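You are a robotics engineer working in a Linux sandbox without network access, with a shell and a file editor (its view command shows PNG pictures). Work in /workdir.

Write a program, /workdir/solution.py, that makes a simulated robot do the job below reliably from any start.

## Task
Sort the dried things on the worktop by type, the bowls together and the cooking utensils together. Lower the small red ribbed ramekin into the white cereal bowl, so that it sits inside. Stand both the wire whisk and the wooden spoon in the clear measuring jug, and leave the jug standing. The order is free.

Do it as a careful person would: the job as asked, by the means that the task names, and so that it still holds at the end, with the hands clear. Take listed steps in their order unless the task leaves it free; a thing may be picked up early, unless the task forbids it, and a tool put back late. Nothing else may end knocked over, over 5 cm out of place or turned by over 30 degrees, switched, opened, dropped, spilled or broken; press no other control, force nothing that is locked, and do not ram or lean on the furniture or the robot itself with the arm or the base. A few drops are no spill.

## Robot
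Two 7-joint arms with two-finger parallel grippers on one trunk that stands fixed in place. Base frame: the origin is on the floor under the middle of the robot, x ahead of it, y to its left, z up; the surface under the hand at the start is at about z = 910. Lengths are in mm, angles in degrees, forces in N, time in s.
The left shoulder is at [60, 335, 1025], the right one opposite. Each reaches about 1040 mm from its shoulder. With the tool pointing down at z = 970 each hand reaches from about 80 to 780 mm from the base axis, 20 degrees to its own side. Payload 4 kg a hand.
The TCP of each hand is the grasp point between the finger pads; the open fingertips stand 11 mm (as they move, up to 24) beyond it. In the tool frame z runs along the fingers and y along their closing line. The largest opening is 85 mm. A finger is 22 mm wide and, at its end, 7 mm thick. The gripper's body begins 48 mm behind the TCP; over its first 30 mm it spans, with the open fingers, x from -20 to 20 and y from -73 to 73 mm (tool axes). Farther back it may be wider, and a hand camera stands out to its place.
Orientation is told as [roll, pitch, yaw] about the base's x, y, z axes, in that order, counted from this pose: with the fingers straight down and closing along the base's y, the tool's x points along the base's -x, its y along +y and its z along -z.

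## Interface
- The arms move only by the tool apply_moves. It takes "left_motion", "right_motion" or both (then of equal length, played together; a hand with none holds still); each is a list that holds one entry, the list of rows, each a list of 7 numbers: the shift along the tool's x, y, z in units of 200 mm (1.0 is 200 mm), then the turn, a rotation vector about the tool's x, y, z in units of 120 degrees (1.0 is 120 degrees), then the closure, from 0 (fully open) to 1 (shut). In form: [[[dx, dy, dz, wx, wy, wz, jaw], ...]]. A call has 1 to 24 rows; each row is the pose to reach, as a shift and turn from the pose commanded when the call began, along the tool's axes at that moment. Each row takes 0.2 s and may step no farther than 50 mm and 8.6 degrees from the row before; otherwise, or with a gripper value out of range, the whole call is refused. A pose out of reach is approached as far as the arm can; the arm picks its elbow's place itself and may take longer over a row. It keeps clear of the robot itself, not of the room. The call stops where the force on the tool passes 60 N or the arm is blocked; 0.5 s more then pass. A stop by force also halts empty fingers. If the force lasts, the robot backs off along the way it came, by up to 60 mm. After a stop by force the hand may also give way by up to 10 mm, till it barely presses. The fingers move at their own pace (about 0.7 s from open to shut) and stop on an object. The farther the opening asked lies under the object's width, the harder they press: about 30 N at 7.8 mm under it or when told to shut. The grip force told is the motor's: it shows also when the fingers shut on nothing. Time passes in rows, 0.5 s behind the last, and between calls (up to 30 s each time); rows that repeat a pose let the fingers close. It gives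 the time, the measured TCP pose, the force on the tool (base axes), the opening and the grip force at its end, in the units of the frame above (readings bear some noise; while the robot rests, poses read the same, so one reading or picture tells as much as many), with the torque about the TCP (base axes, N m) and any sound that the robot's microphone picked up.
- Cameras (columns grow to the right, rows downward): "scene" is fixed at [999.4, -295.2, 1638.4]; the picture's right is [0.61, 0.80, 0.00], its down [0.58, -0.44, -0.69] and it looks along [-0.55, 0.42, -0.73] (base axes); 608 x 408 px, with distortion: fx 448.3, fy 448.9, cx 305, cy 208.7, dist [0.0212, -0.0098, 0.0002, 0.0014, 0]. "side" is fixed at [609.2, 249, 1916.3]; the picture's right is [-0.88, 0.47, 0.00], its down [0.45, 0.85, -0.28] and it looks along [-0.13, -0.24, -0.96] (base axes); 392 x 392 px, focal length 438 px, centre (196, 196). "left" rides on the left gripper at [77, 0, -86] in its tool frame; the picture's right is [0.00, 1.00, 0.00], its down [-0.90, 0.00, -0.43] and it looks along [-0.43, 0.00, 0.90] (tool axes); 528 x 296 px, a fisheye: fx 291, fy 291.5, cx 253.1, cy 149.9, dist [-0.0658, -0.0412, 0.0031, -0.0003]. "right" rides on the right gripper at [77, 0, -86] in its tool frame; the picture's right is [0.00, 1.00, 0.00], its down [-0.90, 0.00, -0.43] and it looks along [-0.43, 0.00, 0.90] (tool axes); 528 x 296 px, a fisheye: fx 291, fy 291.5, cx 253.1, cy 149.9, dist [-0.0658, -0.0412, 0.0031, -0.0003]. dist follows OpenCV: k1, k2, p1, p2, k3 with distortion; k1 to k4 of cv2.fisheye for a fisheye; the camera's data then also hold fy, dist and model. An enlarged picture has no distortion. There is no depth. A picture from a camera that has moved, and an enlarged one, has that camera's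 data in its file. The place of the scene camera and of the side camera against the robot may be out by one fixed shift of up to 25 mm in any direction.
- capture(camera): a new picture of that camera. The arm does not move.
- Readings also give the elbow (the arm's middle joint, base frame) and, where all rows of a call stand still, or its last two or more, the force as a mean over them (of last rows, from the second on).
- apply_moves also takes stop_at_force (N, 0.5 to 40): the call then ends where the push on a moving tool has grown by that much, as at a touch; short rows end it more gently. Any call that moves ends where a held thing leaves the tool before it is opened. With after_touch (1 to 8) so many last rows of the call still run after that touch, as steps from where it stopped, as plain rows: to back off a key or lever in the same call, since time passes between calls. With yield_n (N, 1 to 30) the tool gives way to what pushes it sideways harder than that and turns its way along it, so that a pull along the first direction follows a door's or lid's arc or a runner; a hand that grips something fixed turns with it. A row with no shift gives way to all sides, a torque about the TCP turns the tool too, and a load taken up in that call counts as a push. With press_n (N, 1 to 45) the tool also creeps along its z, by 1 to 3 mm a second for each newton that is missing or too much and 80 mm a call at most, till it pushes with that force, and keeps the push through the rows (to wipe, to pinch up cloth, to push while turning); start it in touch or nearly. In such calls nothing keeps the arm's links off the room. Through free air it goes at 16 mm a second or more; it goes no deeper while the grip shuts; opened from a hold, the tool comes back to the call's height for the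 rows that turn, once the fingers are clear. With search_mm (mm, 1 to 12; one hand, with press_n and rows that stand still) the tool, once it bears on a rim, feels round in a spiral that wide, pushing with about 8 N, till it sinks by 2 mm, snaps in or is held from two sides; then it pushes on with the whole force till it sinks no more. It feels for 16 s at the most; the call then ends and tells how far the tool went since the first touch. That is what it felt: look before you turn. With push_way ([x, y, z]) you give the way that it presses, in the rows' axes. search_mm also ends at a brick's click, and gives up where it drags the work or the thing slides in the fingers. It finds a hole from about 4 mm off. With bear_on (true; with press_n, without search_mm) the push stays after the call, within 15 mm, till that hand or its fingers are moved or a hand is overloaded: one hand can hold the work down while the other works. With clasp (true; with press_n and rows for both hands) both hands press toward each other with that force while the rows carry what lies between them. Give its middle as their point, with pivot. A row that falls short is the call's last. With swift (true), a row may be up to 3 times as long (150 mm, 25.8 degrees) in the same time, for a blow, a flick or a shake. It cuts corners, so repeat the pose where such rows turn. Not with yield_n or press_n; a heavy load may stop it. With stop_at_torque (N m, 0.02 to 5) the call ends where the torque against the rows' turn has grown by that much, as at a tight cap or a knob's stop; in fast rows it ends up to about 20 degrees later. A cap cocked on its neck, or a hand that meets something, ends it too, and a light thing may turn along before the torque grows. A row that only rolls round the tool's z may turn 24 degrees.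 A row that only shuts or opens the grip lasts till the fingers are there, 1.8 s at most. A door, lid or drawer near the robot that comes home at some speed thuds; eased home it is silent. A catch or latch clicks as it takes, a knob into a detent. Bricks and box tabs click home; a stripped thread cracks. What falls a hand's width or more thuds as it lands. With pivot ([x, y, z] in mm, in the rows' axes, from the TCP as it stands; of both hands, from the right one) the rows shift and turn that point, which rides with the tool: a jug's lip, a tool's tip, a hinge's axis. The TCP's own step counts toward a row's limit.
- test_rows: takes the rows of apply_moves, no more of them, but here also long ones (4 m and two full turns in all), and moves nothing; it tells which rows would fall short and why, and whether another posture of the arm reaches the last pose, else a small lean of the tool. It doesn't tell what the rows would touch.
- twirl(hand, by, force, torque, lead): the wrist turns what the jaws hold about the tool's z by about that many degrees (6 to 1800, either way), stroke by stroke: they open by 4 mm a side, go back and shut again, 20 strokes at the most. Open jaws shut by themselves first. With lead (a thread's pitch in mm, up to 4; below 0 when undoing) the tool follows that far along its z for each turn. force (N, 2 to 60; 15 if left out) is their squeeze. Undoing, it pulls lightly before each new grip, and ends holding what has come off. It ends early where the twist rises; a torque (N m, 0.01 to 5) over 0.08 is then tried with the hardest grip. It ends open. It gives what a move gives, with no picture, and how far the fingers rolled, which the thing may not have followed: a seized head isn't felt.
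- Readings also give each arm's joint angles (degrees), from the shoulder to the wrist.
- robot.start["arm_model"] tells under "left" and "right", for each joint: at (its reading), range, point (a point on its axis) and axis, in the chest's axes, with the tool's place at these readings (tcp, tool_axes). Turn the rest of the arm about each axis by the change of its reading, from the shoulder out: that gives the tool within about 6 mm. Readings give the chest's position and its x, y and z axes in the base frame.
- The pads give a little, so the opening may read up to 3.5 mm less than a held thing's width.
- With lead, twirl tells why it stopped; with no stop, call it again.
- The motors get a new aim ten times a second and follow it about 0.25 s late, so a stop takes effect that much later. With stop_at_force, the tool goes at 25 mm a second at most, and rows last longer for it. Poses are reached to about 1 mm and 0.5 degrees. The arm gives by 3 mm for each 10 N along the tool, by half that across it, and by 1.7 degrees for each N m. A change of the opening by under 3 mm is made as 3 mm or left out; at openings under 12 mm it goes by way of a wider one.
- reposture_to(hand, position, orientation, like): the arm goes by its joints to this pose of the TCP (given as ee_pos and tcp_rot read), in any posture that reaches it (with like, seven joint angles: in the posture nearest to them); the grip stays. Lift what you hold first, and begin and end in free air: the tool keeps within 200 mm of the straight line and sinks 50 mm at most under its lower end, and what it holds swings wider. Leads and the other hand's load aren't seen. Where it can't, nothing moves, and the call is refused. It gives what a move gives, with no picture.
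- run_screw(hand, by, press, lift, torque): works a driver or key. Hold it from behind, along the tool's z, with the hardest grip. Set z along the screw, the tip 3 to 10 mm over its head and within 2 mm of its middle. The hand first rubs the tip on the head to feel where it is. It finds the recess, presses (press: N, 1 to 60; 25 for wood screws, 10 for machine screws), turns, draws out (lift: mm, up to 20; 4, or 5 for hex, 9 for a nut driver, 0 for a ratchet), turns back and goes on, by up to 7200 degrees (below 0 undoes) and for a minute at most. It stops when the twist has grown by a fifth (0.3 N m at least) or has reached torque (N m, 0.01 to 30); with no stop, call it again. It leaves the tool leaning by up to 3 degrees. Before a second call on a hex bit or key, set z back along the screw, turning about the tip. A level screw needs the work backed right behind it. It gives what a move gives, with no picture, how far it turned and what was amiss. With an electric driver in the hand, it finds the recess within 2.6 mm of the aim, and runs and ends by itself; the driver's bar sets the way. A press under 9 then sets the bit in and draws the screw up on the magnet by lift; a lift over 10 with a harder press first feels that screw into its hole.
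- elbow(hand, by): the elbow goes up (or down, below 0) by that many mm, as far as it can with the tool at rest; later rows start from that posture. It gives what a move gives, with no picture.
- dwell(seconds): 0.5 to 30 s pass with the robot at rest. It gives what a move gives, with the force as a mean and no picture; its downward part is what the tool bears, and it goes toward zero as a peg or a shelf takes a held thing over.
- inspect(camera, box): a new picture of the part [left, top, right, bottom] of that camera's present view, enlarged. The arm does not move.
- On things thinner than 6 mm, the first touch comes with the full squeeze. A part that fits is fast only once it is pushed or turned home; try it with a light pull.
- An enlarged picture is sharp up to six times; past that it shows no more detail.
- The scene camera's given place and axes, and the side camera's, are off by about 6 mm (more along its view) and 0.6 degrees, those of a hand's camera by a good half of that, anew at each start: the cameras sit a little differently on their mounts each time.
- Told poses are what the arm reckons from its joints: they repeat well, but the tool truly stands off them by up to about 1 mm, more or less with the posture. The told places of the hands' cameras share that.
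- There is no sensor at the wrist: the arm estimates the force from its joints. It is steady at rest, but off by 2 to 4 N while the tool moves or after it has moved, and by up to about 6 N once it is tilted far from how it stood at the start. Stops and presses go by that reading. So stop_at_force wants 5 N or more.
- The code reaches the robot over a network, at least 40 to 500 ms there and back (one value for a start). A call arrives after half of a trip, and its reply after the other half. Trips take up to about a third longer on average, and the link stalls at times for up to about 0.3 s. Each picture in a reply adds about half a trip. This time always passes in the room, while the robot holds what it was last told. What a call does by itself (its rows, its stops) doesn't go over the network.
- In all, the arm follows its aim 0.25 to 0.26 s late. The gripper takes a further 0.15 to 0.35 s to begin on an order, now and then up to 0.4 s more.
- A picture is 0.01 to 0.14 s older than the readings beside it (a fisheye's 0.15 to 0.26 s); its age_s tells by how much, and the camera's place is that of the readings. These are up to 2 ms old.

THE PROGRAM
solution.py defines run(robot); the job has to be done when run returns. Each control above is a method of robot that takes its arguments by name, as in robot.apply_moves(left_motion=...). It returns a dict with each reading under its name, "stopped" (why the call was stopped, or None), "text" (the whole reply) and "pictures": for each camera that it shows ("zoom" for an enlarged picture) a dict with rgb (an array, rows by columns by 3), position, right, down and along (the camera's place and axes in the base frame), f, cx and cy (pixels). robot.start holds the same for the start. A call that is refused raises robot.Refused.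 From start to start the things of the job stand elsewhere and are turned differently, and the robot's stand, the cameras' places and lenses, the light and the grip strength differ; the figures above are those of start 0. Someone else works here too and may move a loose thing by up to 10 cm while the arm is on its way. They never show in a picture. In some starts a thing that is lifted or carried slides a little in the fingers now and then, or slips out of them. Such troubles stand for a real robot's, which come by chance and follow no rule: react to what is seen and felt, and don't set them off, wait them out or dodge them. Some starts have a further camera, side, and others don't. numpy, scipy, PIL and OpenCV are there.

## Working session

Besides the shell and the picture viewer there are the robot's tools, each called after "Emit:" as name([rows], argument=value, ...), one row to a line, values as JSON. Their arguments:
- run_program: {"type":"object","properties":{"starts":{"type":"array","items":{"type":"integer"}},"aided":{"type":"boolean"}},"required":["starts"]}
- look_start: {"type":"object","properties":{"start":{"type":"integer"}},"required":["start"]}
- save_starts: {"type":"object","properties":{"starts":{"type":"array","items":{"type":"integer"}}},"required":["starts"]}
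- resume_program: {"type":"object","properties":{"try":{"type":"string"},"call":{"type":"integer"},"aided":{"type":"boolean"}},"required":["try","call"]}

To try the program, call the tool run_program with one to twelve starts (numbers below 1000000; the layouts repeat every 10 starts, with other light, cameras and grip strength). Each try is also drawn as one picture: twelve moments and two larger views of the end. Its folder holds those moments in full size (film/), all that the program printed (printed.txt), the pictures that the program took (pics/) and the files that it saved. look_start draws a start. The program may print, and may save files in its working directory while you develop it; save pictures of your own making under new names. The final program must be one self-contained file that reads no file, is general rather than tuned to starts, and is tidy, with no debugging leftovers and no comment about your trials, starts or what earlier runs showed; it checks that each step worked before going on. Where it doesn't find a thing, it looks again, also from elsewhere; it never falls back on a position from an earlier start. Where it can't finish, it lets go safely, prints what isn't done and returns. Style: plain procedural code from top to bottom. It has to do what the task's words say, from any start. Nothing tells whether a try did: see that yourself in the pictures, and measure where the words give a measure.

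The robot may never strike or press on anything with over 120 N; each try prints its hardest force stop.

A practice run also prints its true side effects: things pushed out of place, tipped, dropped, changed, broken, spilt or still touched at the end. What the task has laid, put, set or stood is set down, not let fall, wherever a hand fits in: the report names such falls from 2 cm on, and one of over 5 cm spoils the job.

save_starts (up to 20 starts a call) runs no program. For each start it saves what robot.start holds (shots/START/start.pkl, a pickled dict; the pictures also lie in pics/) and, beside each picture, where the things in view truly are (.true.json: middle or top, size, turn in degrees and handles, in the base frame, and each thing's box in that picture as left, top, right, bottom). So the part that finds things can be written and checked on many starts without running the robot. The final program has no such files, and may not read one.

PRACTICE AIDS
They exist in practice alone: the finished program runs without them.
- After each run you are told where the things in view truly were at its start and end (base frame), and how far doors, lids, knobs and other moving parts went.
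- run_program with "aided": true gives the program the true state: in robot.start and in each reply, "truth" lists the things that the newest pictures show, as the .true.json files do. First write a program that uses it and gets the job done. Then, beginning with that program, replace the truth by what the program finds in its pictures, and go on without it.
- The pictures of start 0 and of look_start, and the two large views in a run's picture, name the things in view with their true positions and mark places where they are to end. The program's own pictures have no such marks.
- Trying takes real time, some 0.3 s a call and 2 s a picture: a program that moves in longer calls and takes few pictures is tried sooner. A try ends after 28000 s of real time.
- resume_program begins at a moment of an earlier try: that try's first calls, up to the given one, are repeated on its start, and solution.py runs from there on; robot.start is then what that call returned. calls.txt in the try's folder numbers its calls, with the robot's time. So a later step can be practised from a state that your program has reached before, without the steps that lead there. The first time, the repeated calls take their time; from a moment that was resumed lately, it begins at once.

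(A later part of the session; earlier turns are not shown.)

View /workdir/tmp/m0.png

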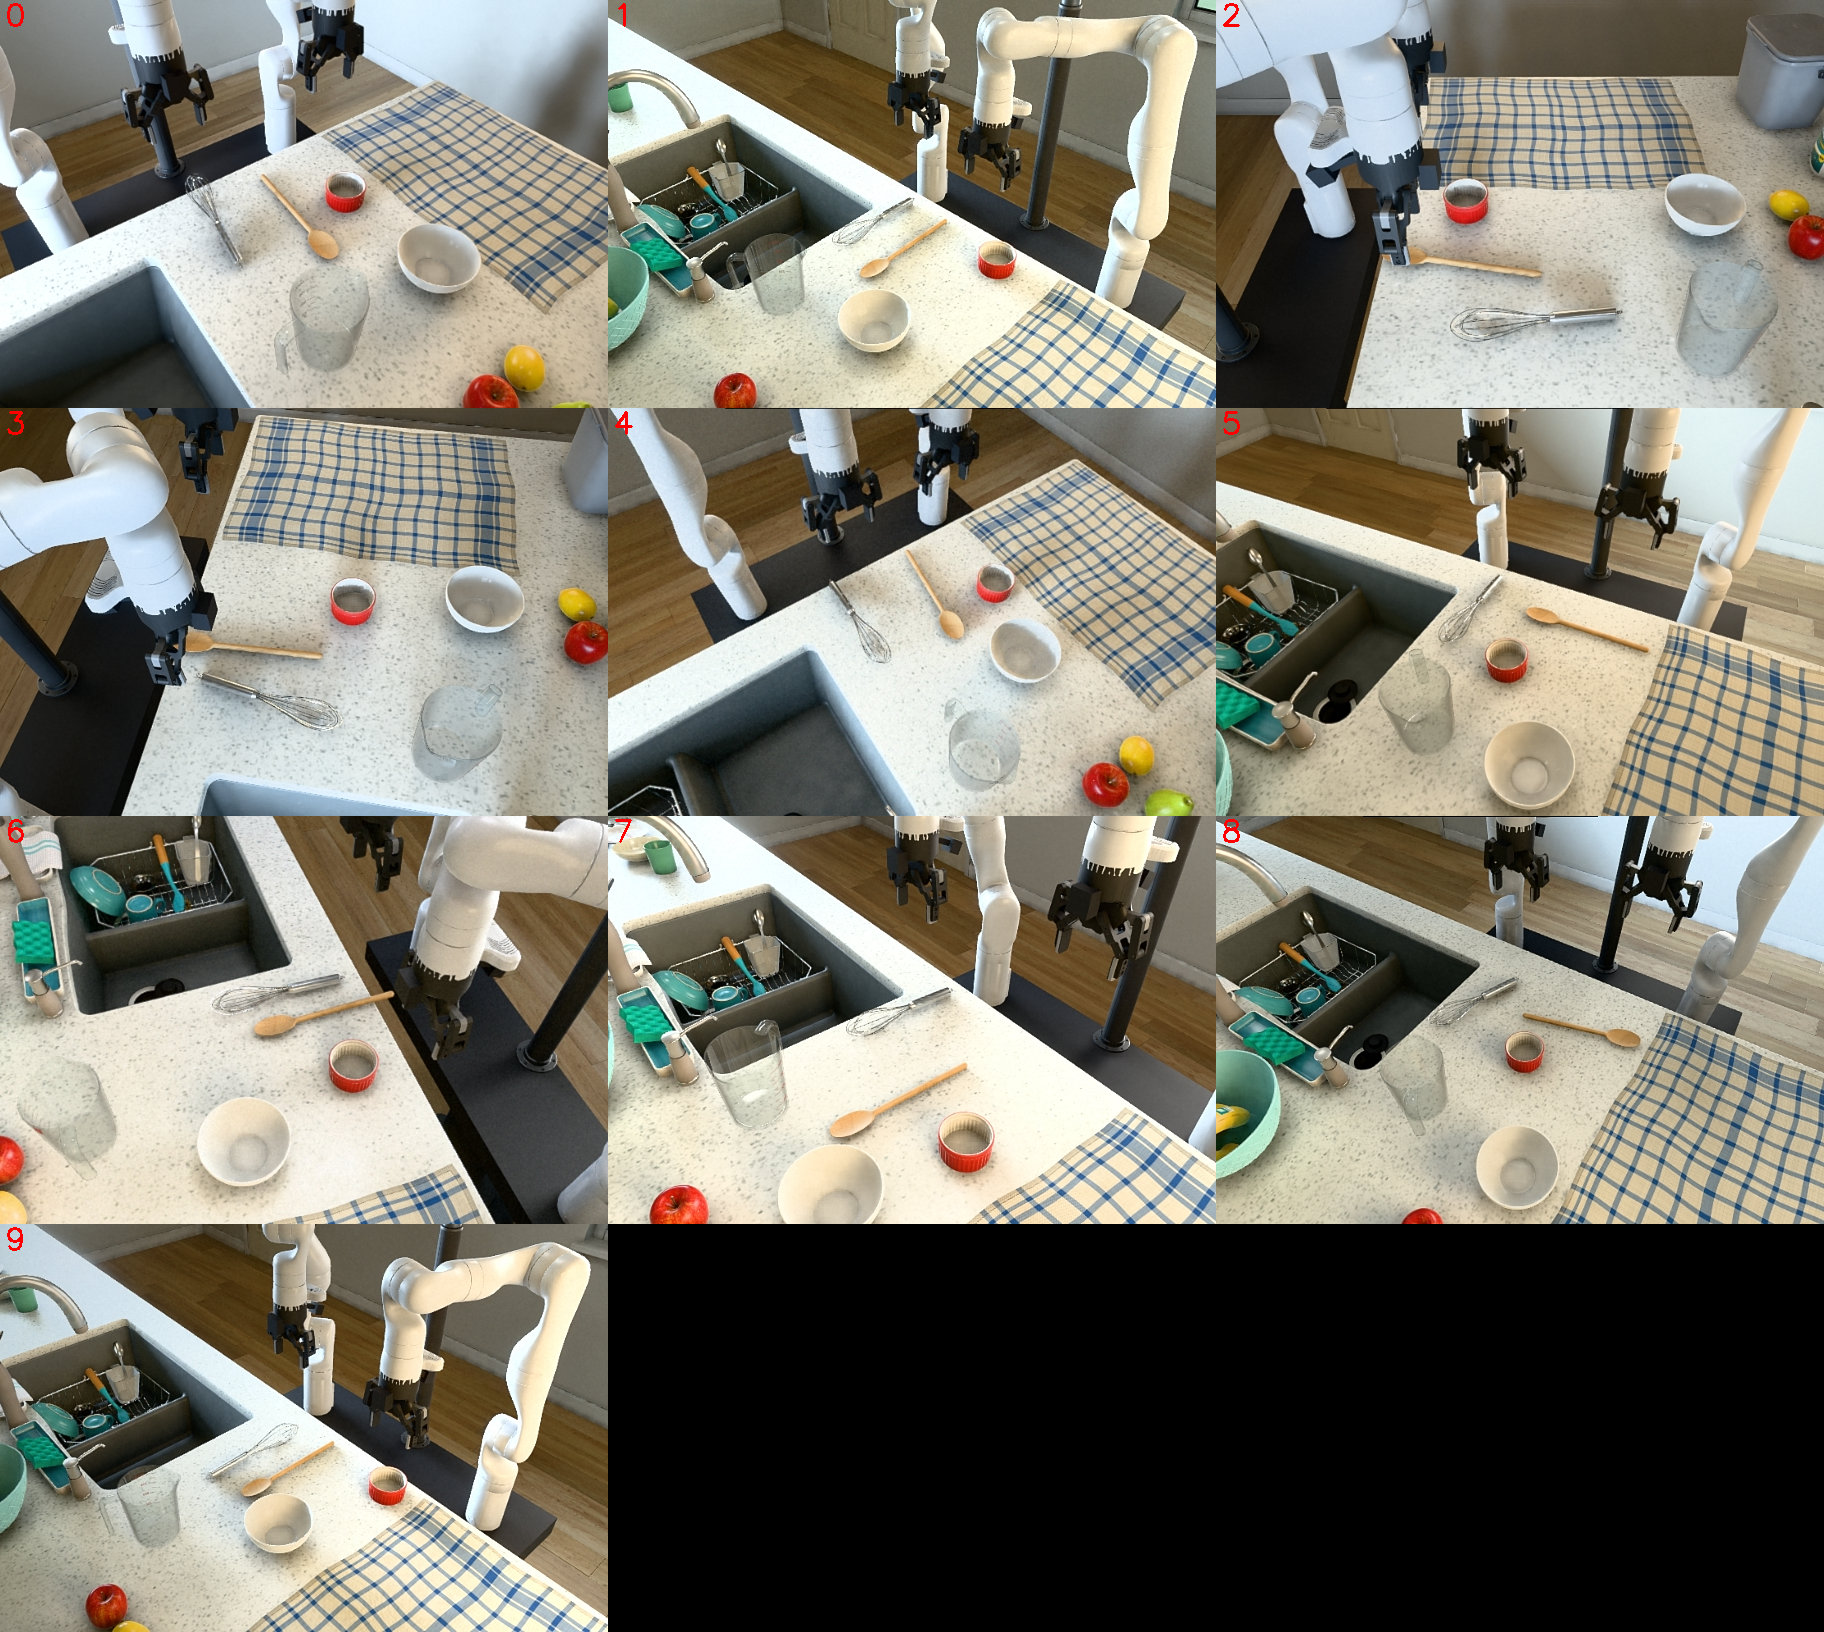

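View /workdir/tmp/m1.png

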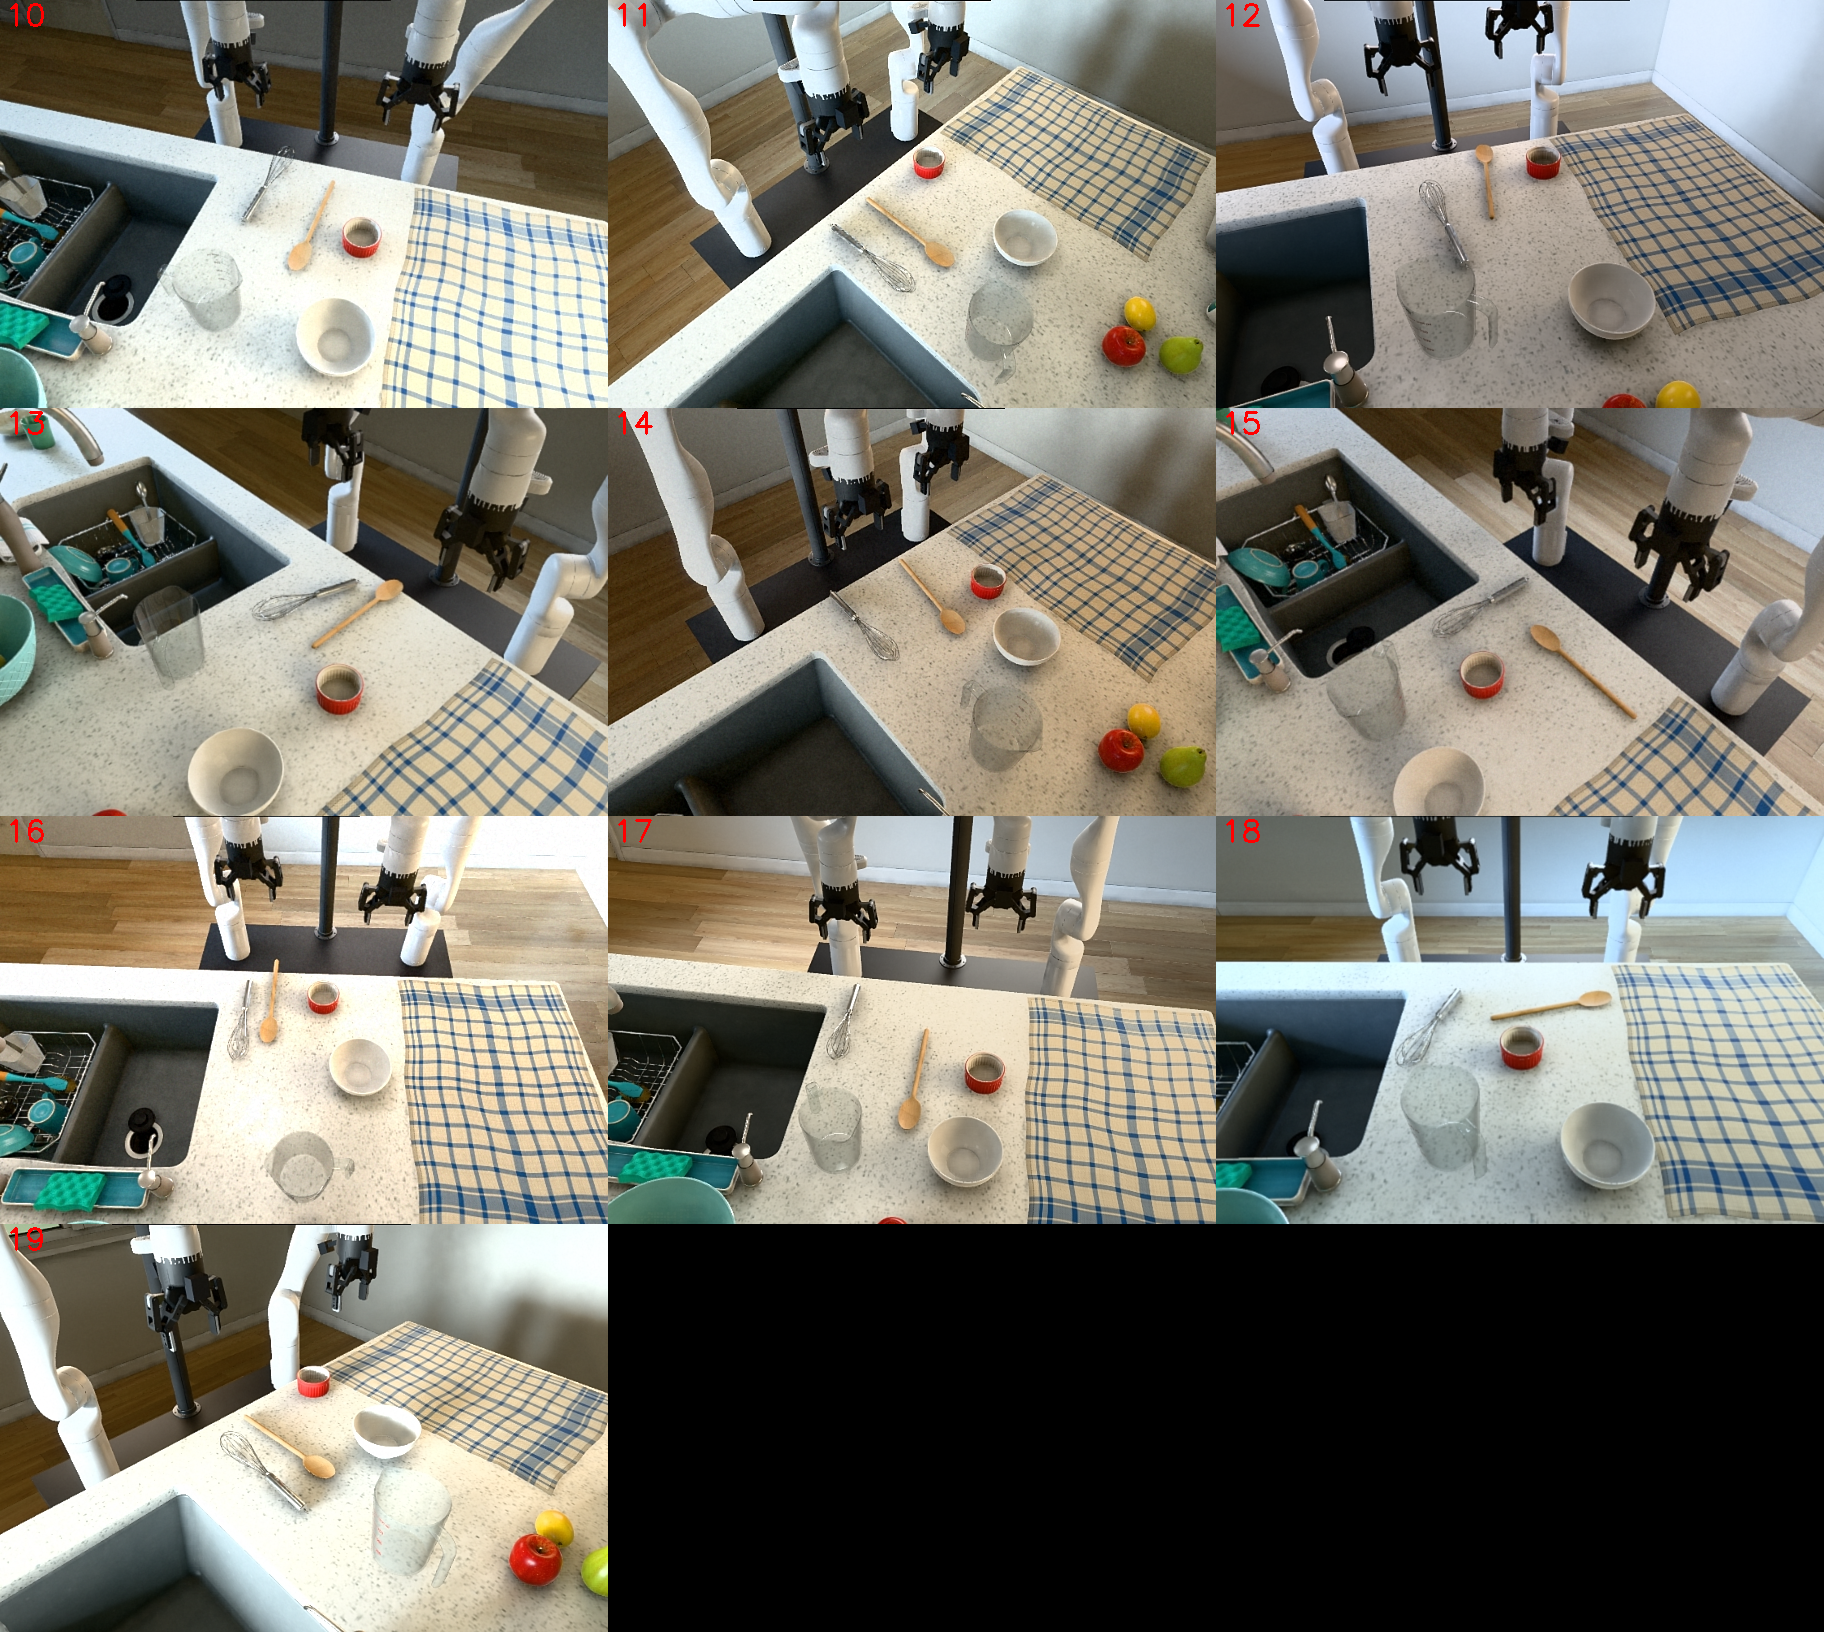

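```bash
cd /workdir; python3 -c "
import json,glob
for i in range(20):
    T={}
    for f in glob.glob(f'shots/{i}/pics/*.true.json'):
        for t in json.load(open(f))['things']:
            T[t['name']+('' if 'centre' in t else '_top')]=t
    print(i)
    for k in sorted(T): print('   ',k,{a:b for a,b in T[k].items() if a not in('name','box')})
" | head -150
```

```text
0
    cereal bowl {'centre': [747.0, 211.0, 944.0], 'size': [150.0, 148.0, 68.0], 'yaw': -73.0, 'tilt': 0, 'foot_top_z': [910.0, 978.0]}
    measuring jug {'centre': [738.0, -59.0, 982.0], 'size': [173.0, 120.0, 145.0], 'yaw': -86.0, 'tilt': 0, 'foot_top_z': [910.0, 1055.0], 'handles': [[743.0, -139.0, 990.0]]}
    measuring jug_top {'top': [737.0, -44.0, 914.0], 'size': [72.0, 72.0], 'yaw': -86.0}
    ramekin {'centre': [486.0, 213.0, 933.0], 'size': [90.0, 88.0, 46.0], 'yaw': -26.0, 'tilt': 0, 'foot_top_z': [910.0, 956.0]}
    whisk {'centre': [375.0, -59.0, 937.0], 'size': [289.0, 56.0, 53.0], 'yaw': 172.0, 'tilt': 0, 'foot_top_z': [910.0, 963.0], 'handles': [[455.0, -69.0, 924.0]]}
    wooden spoon {'centre': [457.0, 94.0, 918.0], 'size': [299.0, 48.0, 16.0], 'yaw': -4.0, 'tilt': 0, 'foot_top_z': [910.0, 926.0], 'handles': [[398.0, 98.0, 916.0]]}
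1
    cereal bowl {'centre': [682.0, 82.0, 944.0], 'size': [150.0, 148.0, 68.0], 'yaw': 149.0, 'tilt': 0, 'foot_top_z': [910.0, 978.0]}
    measuring jug_top {'top': [756.0, -149.0, 914.0], 'size': [72.0, 72.0], 'yaw': -44.0}
    ramekin {'centre': [338.0, 134.0, 933.0], 'size': [90.0, 88.0, 46.0], 'yaw': 62.0, 'tilt': 0, 'foot_top_z': [910.0, 956.0]}
    whisk {'centre': [430.0, -187.0, 937.0], 'size': [289.0, 56.0, 53.0], 'yaw': 0.0, 'tilt': 0, 'foot_top_z': [910.0, 963.0], 'handles': [[350.0, -189.0, 924.0]]}
    wooden spoon {'centre': [440.0, -67.0, 918.0], 'size': [299.0, 48.0, 16.0], 'yaw': 0.0, 'tilt': 0, 'foot_top_z': [910.0, 926.0], 'handles': [[381.0, -67.0, 916.0]]}
2
    cereal bowl {'centre': [861.0, 158.0, 944.0], 'size': [150.0, 148.0, 68.0], 'yaw': 168.0, 'tilt': 0, 'foot_top_z': [910.0, 978.0]}
    measuring jug_top {'top': [807.0, -126.0, 914.0], 'size': [72.0, 72.0], 'yaw': 49.0}
    ramekin {'centre': [400.0, 201.0, 933.0], 'size': [90.0, 88.0, 46.0], 'yaw': -91.0, 'tilt': 0, 'foot_top_z': [910.0, 956.0]}
    whisk {'centre': [537.0, -82.0, 937.0], 'size': [289.0, 56.0, 53.0], 'yaw': -172.0, 'tilt': 0, 'foot_top_z': [910.0, 963.0], 'handles': [[616.0, -69.0, 924.0]]}
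    wooden spoon {'centre': [399.0, 51.0, 918.0], 'size': [299.0, 48.0, 16.0], 'yaw': 170.0, 'tilt': 0, 'foot_top_z': [910.0, 926.0], 'handles': [[458.0, 40.0, 916.0]]}
3
    cereal bowl {'centre': [831.0, 196.0, 944.0], 'size': [150.0, 148.0, 68.0], 'yaw': 161.0, 'tilt': 0, 'foot_top_z': [910.0, 978.0]}
    measuring jug {'centre': [771.0, -96.0, 982.0], 'size': [173.0, 120.0, 145.0], 'yaw': 50.0, 'tilt': 0, 'foot_top_z': [910.0, 1055.0], 'handles': [[823.0, -35.0, 990.0]]}
    measuring jug_top {'top': [762.0, -107.0, 914.0], 'size': [72.0, 72.0], 'yaw': 50.0}
    ramekin {'centre': [579.0, 174.0, 933.0], 'size': [90.0, 88.0, 46.0], 'yaw': -47.0, 'tilt': 0, 'foot_top_z': [910.0, 956.0]}
    whisk {'centre': [447.0, -58.0, 937.0], 'size': [289.0, 56.0, 53.0], 'yaw': -13.0, 'tilt': 0, 'foot_top_z': [910.0, 963.0], 'handles': [[369.0, -42.0, 924.0]]}
    wooden spoon {'centre': [386.0, 45.0, 918.0], 'size': [299.0, 48.0, 16.0], 'yaw': -178.0, 'tilt': 0, 'foot_top_z': [910.0, 926.0], 'handles': [[445.0, 47.0, 916.0]]}
4
    cereal bowl {'centre': [686.0, 112.0, 944.0], 'size': [150.0, 148.0, 68.0], 'yaw': -156.0, 'tilt': 0, 'foot_top_z': [910.0, 978.0]}
    measuring jug_top {'top': [804.0, -110.0, 914.0], 'size': [72.0, 72.0], 'yaw': 178.0}
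    ramekin {'centre': [498.0, 197.0, 933.0], 'size': [90.0, 88.0, 46.0], 'yaw': -154.0, 'tilt': 0, 'foot_top_z': [910.0, 956.0]}
    whisk {'centre': [390.0, -135.0, 937.0], 'size': [289.0, 56.0, 53.0], 'yaw': -2.0, 'tilt': 0, 'foot_top_z': [910.0, 963.0], 'handles': [[310.0, -134.0, 924.0]]}
    wooden spoon {'centre': [418.0, 61.0, 918.0], 'size': [299.0, 48.0, 16.0], 'yaw': -9.0, 'tilt': 0, 'foot_top_z': [910.0, 926.0], 'handles': [[359.0, 71.0, 916.0]]}
5
    cereal bowl {'centre': [754.0, 128.0, 944.0], 'size': [150.0, 148.0, 68.0], 'yaw': -13.0, 'tilt': 0, 'foot_top_z': [910.0, 978.0]}
    measuring jug_top {'top': [754.0, -85.0, 914.0], 'size': [72.0, 72.0], 'yaw': -143.0}
    ramekin {'centre': [551.0, -20.0, 933.0], 'size': [90.0, 88.0, 46.0], 'yaw': -34.0, 'tilt': 0, 'foot_top_z': [910.0, 956.0]}
    whisk {'centre': [430.0, -170.0, 937.0], 'size': [289.0, 56.0, 53.0], 'yaw': 0.0, 'tilt': 0, 'foot_top_z': [910.0, 963.0], 'handles': [[350.0, -172.0, 924.0]]}
    wooden spoon {'centre': [377.0, 95.0, 918.0], 'size': [299.0, 48.0, 16.0], 'yaw': -89.0, 'tilt': 0, 'foot_top_z': [910.0, 926.0], 'handles': [[376.0, 154.0, 916.0]]}
6
    cereal bowl {'centre': [638.0, 92.0, 944.0], 'size': [150.0, 148.0, 68.0], 'yaw': 56.0, 'tilt': 0, 'foot_top_z': [910.0, 978.0]}
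    measuring jug_top {'top': [886.0, -33.0, 914.0], 'size': [72.0, 72.0], 'yaw': 93.0}
    ramekin {'centre': [409.0, -2.0, 933.0], 'size': [90.0, 88.0, 46.0], 'yaw': 153.0, 'tilt': 0, 'foot_top_z': [910.0, 956.0]}
    whisk {'centre': [480.0, -219.0, 937.0], 'size': [289.0, 56.0, 53.0], 'yaw': 0.0, 'tilt': 0, 'foot_top_z': [910.0, 963.0], 'handles': [[400.0, -221.0, 924.0]]}
    wooden spoon {'centre': [405.0, -149.0, 918.0], 'size': [299.0, 48.0, 16.0], 'yaw': 1.0, 'tilt': 0, 'foot_top_z': [910.0, 926.0], 'handles': [[345.0, -149.0, 916.0]]}
7
    cereal bowl {'centre': [786.0, 83.0, 944.0], 'size': [150.0, 148.0, 68.0], 'yaw': 89.0, 'tilt': 0, 'foot_top_z': [910.0, 978.0]}
    measuring jug {'centre': [781.0, -187.0, 982.0], 'size': [173.0, 120.0, 145.0], 'yaw': -141.0, 'tilt': 0, 'foot_top_z': [910.0, 1055.0], 'handles': [[719.0, -238.0, 990.0]]}
    measuring jug_top {'top': [792.0, -178.0, 914.0], 'size': [72.0, 72.0], 'yaw': -141.0}
    ramekin {'centre': [559.0, 114.0, 933.0], 'size': [90.0, 88.0, 46.0], 'yaw': -6.0, 'tilt': 0, 'foot_top_z': [910.0, 956.0]}
    whisk {'centre': [430.0, -234.0, 937.0], 'size': [289.0, 56.0, 53.0], 'yaw': 0.0, 'tilt': 0, 'foot_top_z': [910.0, 963.0], 'handles': [[350.0, -236.0, 924.0]]}
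    wooden spoon {'centre': [573.0, -38.0, 918.0], 'size': [299.0, 48.0, 16.0], 'yaw': -2.0, 'tilt': 0, 'foot_top_z': [910.0, 926.0], 'handles': [[514.0, -36.0, 916.0]]}
8
    cereal bowl {'centre': [786.0, 170.0, 944.0], 'size': [150.0, 148.0, 68.0], 'yaw': 79.0, 'tilt': 0, 'foot_top_z': [910.0, 978.0]}
    measuring jug_top {'top': [756.0, -90.0, 914.0], 'size': [72.0, 72.0], 'yaw': 40.0}
    ramekin {'centre': [542.0, 33.0, 933.0], 'size': [90.0, 88.0, 46.0], 'yaw': 82.0, 'tilt': 0, 'foot_top_z': [910.0, 956.0]}
    whisk {'centre': [464.0, -163.0, 937.0], 'size': [289.0, 56.0, 53.0], 'yaw': -18.0, 'tilt': 0, 'foot_top_z': [910.0, 963.0], 'handles': [[387.0, -140.0, 924.0]]}
    wooden spoon {'centre': [393.0, 104.0, 918.0], 'size': [299.0, 48.0, 16.0], 'yaw': 105.0, 'tilt': 0, 'foot_top_z': [910.0, 926.0], 'handles': [[408.0, 46.0, 916.0]]}
9
    cereal bowl {'centre': [604.0, 135.0, 944.0], 'size': [150.0, 148.0, 68.0], 'yaw': 26.0, 'tilt': 0, 'foot_top_z': [910.0, 978.0]}
    checked tea towel {'centre': [599.0, 496.0, 911.0], 'corners': [[930.0, 259.0, 911.0], [925.0, 721.0, 911.0], [264.0, 730.0, 911.0], [268.0, 267.0, 912.0]], 'top_z': 913.0, 'own_corners': [[264.0, 730.0, 911.0], [268.0, 267.0, 912.0], [930.0, 259.0, 911.0], [925.0, 721.0, 911.0]], 'lies_open': 1.0}
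    measuring jug_top {'top': [793.0, -66.0, 914.0], 'size': [72.0, 72.0], 'yaw': -19.0}
    ramekin {'centre': [321.0, 195.0, 933.0], 'size': [90.0, 88.0, 46.0], 'yaw': -56.0, 'tilt': 0, 'foot_top_z': [910.0, 956.0]}
    whisk {'centre': [479.0, -121.0, 937.0], 'size': [289.0, 56.0, 53.0], 'yaw': 177.0, 'tilt': 0, 'foot_top_z': [910.0, 963.0], 'handles': [[559.0, -124.0, 924.0]]}
    wooden spoon {'centre': [440.0, -20.0, 918.0], 'size': [299.0, 48.0, 16.0], 'yaw': 0.0, 'tilt': 0, 'foot_top_z': [910.0, 926.0], 'handles': [[381.0, -20.0, 916.0]]}
10
    cereal bowl {'centre': [747.0, 211.0, 944.0], 'size': [150.0, 148.0, 68.0], 'yaw': -73.0, 'tilt': 0, 'foot_top_z': [910.0, 978.0]}
    measuring jug {'centre': [738.0, -59.0, 982.0], 'size': [173.0, 120.0, 145.0], 'yaw': -86.0, 'tilt': 0, 'foot_top_z': [910.0, 1055.0], 'handles': [[743.0, -139.0, 990.0]]}
    measuring jug_top {'top': [737.0, -44.0, 914.0], 'size': [72.0, 72.0], 'yaw': -86.0}
    ramekin {'centre': [486.0, 213.0, 933.0], 'size': [90.0, 88.0, 46.0], 'yaw': -26.0, 'tilt': 0, 'foot_top_z': [910.0, 956.0]}
    whisk {'centre': [375.0, -59.0, 937.0], 'size': [289.0, 56.0, 53.0], 'yaw': 172.0, 'tilt': 0, 'foot_top_z': [910.0, 963.0], 'handles': [[455.0, -69.0, 924.0]]}
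    wooden spoon {'centre': [457.0, 94.0, 918.0], 'size': [299.0, 48.0, 16.0], 'yaw': -4.0, 'tilt': 0, 'foot_top_z': [910.0, 926.0], 'handles': [[398.0, 98.0, 916.0]]}
11
    cereal bowl {'centre': [682.0, 82.0, 944.0], 'size': [150.0, 148.0, 68.0], 'yaw': 149.0, 'tilt': 0, 'foot_top_z': [910.0, 978.0]}
    measuring jug_top {'top': [756.0, -149.0, 914.0], 'size': [72.0, 72.0], 'yaw': -44.0}
    ramekin {'centre': [338.0, 134.0, 933.0], 'size': [90.0, 88.0, 46.0], 'yaw': 62.0, 'tilt': 0, 'foot_top_z': [910.0, 956.0]}
    whisk {'centre': [430.0, -187.0, 937.0], 'size': [289.0, 56.0, 53.0], 'yaw': 0.0, 'tilt': 0, 'foot_top_z': [910.0, 963.0], 'handles': [[350.0, -189.0, 924.0]]}
    wooden spoon {'centre': [440.0, -67.0, 918.0], 'size': [299.0, 48.0, 16.0], 'yaw': 0.0, 'tilt': 0, 'foot_top_z': [910.0, 926.0], 'handles': [[381.0, -67.0, 916.0]]}
12
    cereal bowl {'centre': [861.0, 158.0, 944.0], 'size': [150.0, 148.0, 68.0], 'yaw': 168.0, 'tilt': 0, 'foot_top_z': [910.0, 978.0]}
    measuring jug_top {'top': [807.0, -126.0, 914.0], 'size': [72.0, 72.0], 'yaw': 49.0}
    ramekin {'centre': [400.0, 201.0, 933.0], 'size': [90.0, 88.0, 46.0], 'yaw': -91.0, 'tilt': 0, 'foot_top_z': [910.0, 956.0]}
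    whisk {'centre': [537.0, -82.0, 937.0], 'size': [289.0, 56.0, 53.0], 'yaw': -172.0, 'tilt': 0, 'foot_top_z': [910.0, 963.0], 'handles': [[616.0, -69.0, 924.0]]}
    wooden spoon {'centre': [399.0, 51.0, 918.0], 'size': [299.0, 48.0, 16.0], 'yaw': 170.0, 'tilt': 0, 'foot_top_z': [910.0, 926.0], 'handles': [[458.0, 40.0, 916.0]]}
13
    cereal bowl {'centre': [831.0, 196.0, 944.0], 'size': [150.0, 148.0, 68.0], 'yaw': 161.0, 'tilt': 0, 'foot_top_z': [910.0, 978.0]}
    checked tea towel {'centre': [599.0, 546.0, 911.0], 'corners': [[930.0, 309.0, 911.0], [925.0, 771.0, 911.0], [264.0, 780.0, 911.0], [268.0, 317.0, 912.0]], 'top_z': 913.0, 'own_corners': [[264.0, 780.0, 911.0], [268.0, 317.0, 912.0], [930.0, 309.0, 911.0], [925.0, 771.0, 911.0]], 'lies_open': 1.0}
    measuring jug_top {'top': [762.0, -107.0, 914.0], 'size': [72.0, 72.0], 'yaw': 50.0}
    ramekin {'centre': [579.0, 174.0, 933.0], 'size': [90.0, 88.0, 46.0], 'yaw': -47.0, 'tilt': 0, 'foot_top_z': [910.0, 956.0]}
    whisk {'centre': [447.0, -58.0, 937.0], 'size': [289.0, 56.0, 53.0], 'yaw': -13.0, 'tilt': 0, 'foot_top_z': [910.0, 963.0], 'handles': [[369.0, -42.0, 924.0]]}
    wooden spoon {'centre': [386.0, 45.0, 918.0], 'size': [299.0, 48.0, 16.0], 'yaw': -178.0, 'tilt': 0, 'foot_top_z': [910.0, 926.0], 'handles': [[445.0, 47.0, 916.0]]}
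14
    cereal bowl {'centre': [686.0, 112.0, 944.0], 'size': [150.0, 148.0, 68.0], 'yaw': -156.0, 'tilt': 0, 'foot_top_z': [910.0, 978.0]}
    measuring jug_top {'top': [804.0, -110.0, 914.0], 'size': [72.0, 72.0], 'yaw': 178.0}
    ramekin {'centre': [498.0, 197.0, 933.0], 'size': [90.0, 88.0, 46.0], 'yaw': -154.0, 'tilt': 0, 'foot_top_z': [910.0, 956.0]}
    whisk {'centre': [390.0, -135.0, 937.0], 'size': [289.0, 56.0, 53.0], 'yaw': -2.0, 'tilt': 0, 'foot_top_z': [910.0, 963.0], 'handles': [[310.0, -134.0, 924.0]]}
    wooden spoon {'centre': [418.0, 61.0, 918.0], 'size': [299.0, 48.0, 16.0], 'yaw': -9.0, 'tilt': 0, 'foot_top_z': [910.0, 926.0], 'handles': [[359.0, 71.0, 916.0]]}
15
    cereal bowl {'centre': [754.0, 128.0, 944.0], 'size': [150.0, 148.0, 68.0], 'yaw': -13.0, 'tilt': 0, 'foot_top_z': [910.0, 978.0]}
    measuring jug_top {'top': [754.0, -85.0, 914.0], 'size': [72.0, 72.0], 'yaw': -143.0}
    ramekin {'centre': [551.0, -20.0, 933.0], 'size': [90.0, 88.0, 46.0], 'yaw': -34.0, 'tilt': 0, 'foot_top_z': [910.0, 956.0]}
    whisk {'centre': [430.0, -170.0, 937.0], 'size': [289.0, 56.0, 53.0], 'yaw': 0.0, 'tilt': 0, 'foot_top_z': [910.0, 963.0], 'handles': [[350.0, -172.0, 924.0]]}
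    wooden spoon {'centre': [377.0, 95.0, 918.0], 'size': [299.0, 48.0, 16.0], 'yaw': -89.0, 'tilt': 0, 'foot_top_z': [910.0, 926.0], 'handles': [[376.0, 154.0, 916.0]]}
16
    cereal bowl {'centre': [638.0, 92.0, 944.0], 'size': [150.0, 148.0, 68.0], 'yaw': 56.0, 'tilt': 0, 'foot_top_z': [910.0, 978.0]}
    measuring jug_top {'top': [886.0, -33.0, 914.0], 'size': [72.0, 72.0], 'yaw': 93.0}
    ramekin {'centre': [409.0, -2.0, 933.0], 'size': [90.0, 88.0, 46.0], 'yaw': 153.0, 'tilt': 0, 'foot_top_z': [910.0, 956.0]}
    whisk {'centre': [480.0, -219.0, 937.0], 'size': [289.0, 56.0, 53.0], 'yaw': 0.0, 'tilt': 0, 'foot_top_z': [910.0, 963.0], 'handles': [[400.0, -221.0, 924.0]]}
    wooden spoon {'centre': [405.0, -149.0, 918.0], 'size': [299.0, 48.0, 16.0], 'yaw': 1.0, 'tilt': 0, 'foot_top_z': [910.0, 926.0], 'handles': [[345.0, -149.0, 916.0]]}
17
    cereal bowl {'centre': [786.0, 83.0, 944.0], 'size': [150.0, 148.0, 68.0], 'yaw': 89.0, 'tilt': 0, 'foot_top_z': [910.0, 978.0]}
    measuring jug {'centre': [781.0, -187.0, 982.0], 'size': [173.0, 120.0, 145.0], 'yaw': -141.0, 'tilt': 0, 'foot_top_z': [910.0, 1055.0], 'handles': [[719.0, -239.0, 990.0]]}
    measuring jug_top {'top': [792.0, -178.0, 914.0], 'size': [72.0, 72.0], 'yaw': -141.0}
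    ramekin {'centre': [559.0, 114.0, 933.0], 'size': [90.0, 88.0, 46.0], 'yaw': -6.0, 'tilt': 0, 'foot_top_z': [910.0, 956.0]}
    whisk {'centre': [430.0, -234.0, 937.0], 'size': [289.0, 56.0, 53.0], 'yaw': 0.0, 'tilt': 0, 'foot_top_z': [910.0, 963.0], 'handles': [[350.0, -236.0, 924.0]]}
    wooden spoon {'centre': [573.0, -38.0, 918.0], 'size': [299.0, 48.0, 16.0], 'yaw': -2.0, 'tilt': 0, 'foot_top_z': [910.0, 926.0], 'handles': [[514.0, -36.0, 916.0]]}
18
    cereal bowl {'centre': [786.0, 170.0, 944.0], 'size': [150.0, 148.0, 68.0], 'yaw': 79.0, 'tilt': 0, 'foot_top_z': [910.0, 978.0]}
    checked tea towel {'centre': [549.0, 496.0, 911.0], 'corners': [[880.0, 259.0, 911.0], [875.0, 721.0, 911.0], [214.0, 730.0, 911.0], [218.0, 267.0, 912.0]], 'top_z': 913.0, 'own_corners': [[214.0, 730.0, 911.0], [218.0, 267.0, 912.0], [880.0, 259.0, 911.0], [875.0, 721.0, 911.0]], 'lies_open': 1.0}
    measuring jug_top {'top': [756.0, -90.0, 914.0], 'size': [72.0, 72.0], 'yaw': 40.0}
    ramekin {'centre': [542.0, 33.0, 933.0], 'size': [90.0, 88.0, 46.0], 'yaw': 82.0, 'tilt': 0, 'foot_top_z': [910.0, 956.0]}
    whisk {'centre': [464.0, -163.0, 937.0], 'size': [289.0, 56.0, 53.0], 'yaw': -18.0, 'tilt': 0, 'foot_top_z': [910.0, 963.0], 'handles': [[387.0, -140.0, 924.0]]}
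    wooden spoon {'centre': [393.0, 104.0, 918.0], 'size': [299.0, 48.0, 16.0], 'yaw': 105.0, 'tilt': 0, 'foot_top_z': [910.0, 926.0], 'handles': [[408.0, 46.0, 916.0]]}
19
    cereal bowl {'centre': [604.0, 135.0, 944.0], 'size': [150.0, 148.0, 68.0], 'yaw': 26.0, 'tilt': 0, 'foot_top_z': [910.0, 978.0]}
    checked tea towel {'centre': [599.0, 496.0, 911.0], 'corners': [[930.0, 259.0, 911.0], [925.0, 721.0, 911.0], [264.0, 730.0, 911.0], [268.0, 267.0, 912.0]], 'top_z': 913.0, 'own_corners': [[264.0, 730.0, 911.0], [268.0, 267.0, 912.0], [930.0, 259.0, 911.0], [925.0, 721.0, 911.0]], 'lies_open': 1.0}
    measuring jug_top {'top': [793.0, -66.0, 914.0], 'size': [72.0, 72.0], 'yaw': -19.0}
    ramekin {'centre': [321.0, 195.0, 933.0], 'size': [90.0, 88.0, 46.0], 'yaw': -56.0, 'tilt': 0, 'foot_top_z': [910.0, 956.0]}
    whisk {'centre': [479.0, -121.0, 937.0], 'size': [289.0, 56.0, 53.0], 'yaw': 177.0, 'tilt': 0, 'foot_top_z': [910.0, 963.0], 'handles': [[559.0, -124.0, 924.0]]}
    wooden spoon {'centre': [440.0, -20.0, 918.0], 'size': [299.0, 48.0, 16.0], 'yaw': 0.0, 'tilt': 0, 'foot_top_z': [910.0, 926.0], 'handles': [[381.0, -20.0, 916.0]]}
```

```bash
cd /workdir; python3 -c "
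import pickle,numpy as np,cv2
ims=[];hs=[]
for i in range(20):
    s=pickle.load(open(f'shots/{i}/start.pkl','rb'))
    p=s['pictures']
    im=p['side']['rgb'].copy()
    cv2.putText(im,str(i),(5,25),0,1,(255,0,0),2)
    ims.append(im)
    hs.append(np.hstack([p['right']['rgb'],p['left']['rgb']]))
    print(i,p['left']['dist'],p['left']['cx'],p['right']['cx'],p['left']['cy'],p['scene'].get('dist'),p['scene'].get('model'),p['side'].get('dist'))
cv2.imwrite(f'tmp/m0.png',np.vstack([np.hstack(ims[r*5:r*5+5]) for r in range(4)])[...,::-1])
cv2.imwrite(f'tmp/m1.png',np.vstack([np.hstack(hs[r*2:r*2+2]) for r in range(6)])[...,::-1])
"
```

```text
0 [-0.0658 -0.0412  0.0031 -0.0003] 253.1 253.1 149.9 [ 0.0212 -0.0098  0.0002  0.0014  0.    ] radial None
1 [-0.0658 -0.0412  0.0031 -0.0003] 253.1 253.1 149.9 [ 0.0212 -0.0098  0.0002  0.0014  0.    ] radial None
2 [-0.0658 -0.0412  0.0031 -0.0003] 253.1 253.1 149.9 [ 0.0212 -0.0098  0.0002  0.0014  0.    ] radial None
3 [-0.0658 -0.0412  0.0031 -0.0003] 253.1 253.1 149.9 [ 0.0212 -0.0098  0.0002  0.0014  0.    ] radial None
4 [-0.0658 -0.0412  0.0031 -0.0003] 253.1 253.1 149.9 [ 0.0212 -0.0098  0.0002  0.0014  0.    ] radial None
5 [-0.0658 -0.0412  0.0031 -0.0003] 253.1 253.1 149.9 [ 0.0212 -0.0098  0.0002  0.0014  0.    ] radial None
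6 [-0.0658 -0.0412  0.0031 -0.0003] 253.1 253.1 149.9 [ 0.0212 -0.0098  0.0002  0.0014  0.    ] radial None
7 [-0.0658 -0.0412  0.0031 -0.0003] 253.1 253.1 149.9 [ 0.0212 -0.0098  0.0002  0.0014  0.    ] radial None
8 [-0.0658 -0.0412  0.0031 -0.0003] 253.1 253.1 149.9 [ 0.0212 -0.0098  0.0002  0.0014  0.    ] radial None
9 [-0.0658 -0.0412  0.0031 -0.0003] 253.1 253.1 149.9 [ 0.0212 -0.0098  0.0002  0.0014  0.    ] radial None
10 [-0.0658 -0.0412  0.0031 -0.0003] 253.1 253.1 149.9 [ 0.0212 -0.0098  0.0002  0.0014  0.    ] radial None
11 [-0.0658 -0.0412  0.0031 -0.0003] 253.1 253.1 149.9 [ 0.0212 -0.0098  0.0002  0.0014  0.    ] radial None
12 [-0.0658 -0.0412  0.0031 -0.0003] 253.1 253.1 149.9 [ 0.0212 -0.0098  0.0002  0.0014  0.    ] radial None
13 [-0.0658 -0.0412  0.0031 -0.0003] 253.1 253.1 149.9 [ 0.0212 -0.0098  0.0002  0.0014  0.    ] radial None
14 [-0.0658 -0.0412  0.0031 -0.0003] 253.1 253.1 149.9 [ 0.0212 -0.0098  0.0002  0.0014  0.    ] radial None
15 [-0.0658 -0.0412  0.0031 -0.0003] 253.1 253.1 149.9 [ 0.0212 -0.0098  0.0002  0.0014  0.    ] radial None
16 [-0.0658 -0.0412  0.0031 -0.0003] 253.1 253.1 149.9 [ 0.0212 -0.0098  0.0002  0.0014  0.    ] radial None
17 [-0.0658 -0.0412  0.0031 -0.0003] 253.1 253.1 149.9 [ 0.0212 -0.0098  0.0002  0.0014  0.    ] radial None
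18 [-0.0658 -0.0412  0.0031 -0.0003] 253.1 253.1 149.9 [ 0.0212 -0.0098  0.0002  0.0014  0.    ] radial None
19 [-0.0658 -0.0412  0.0031 -0.0003] 253.1 253.1 149.9 [ 0.0212 -0.0098  0.0002  0.0014  0.    ] radial None
```

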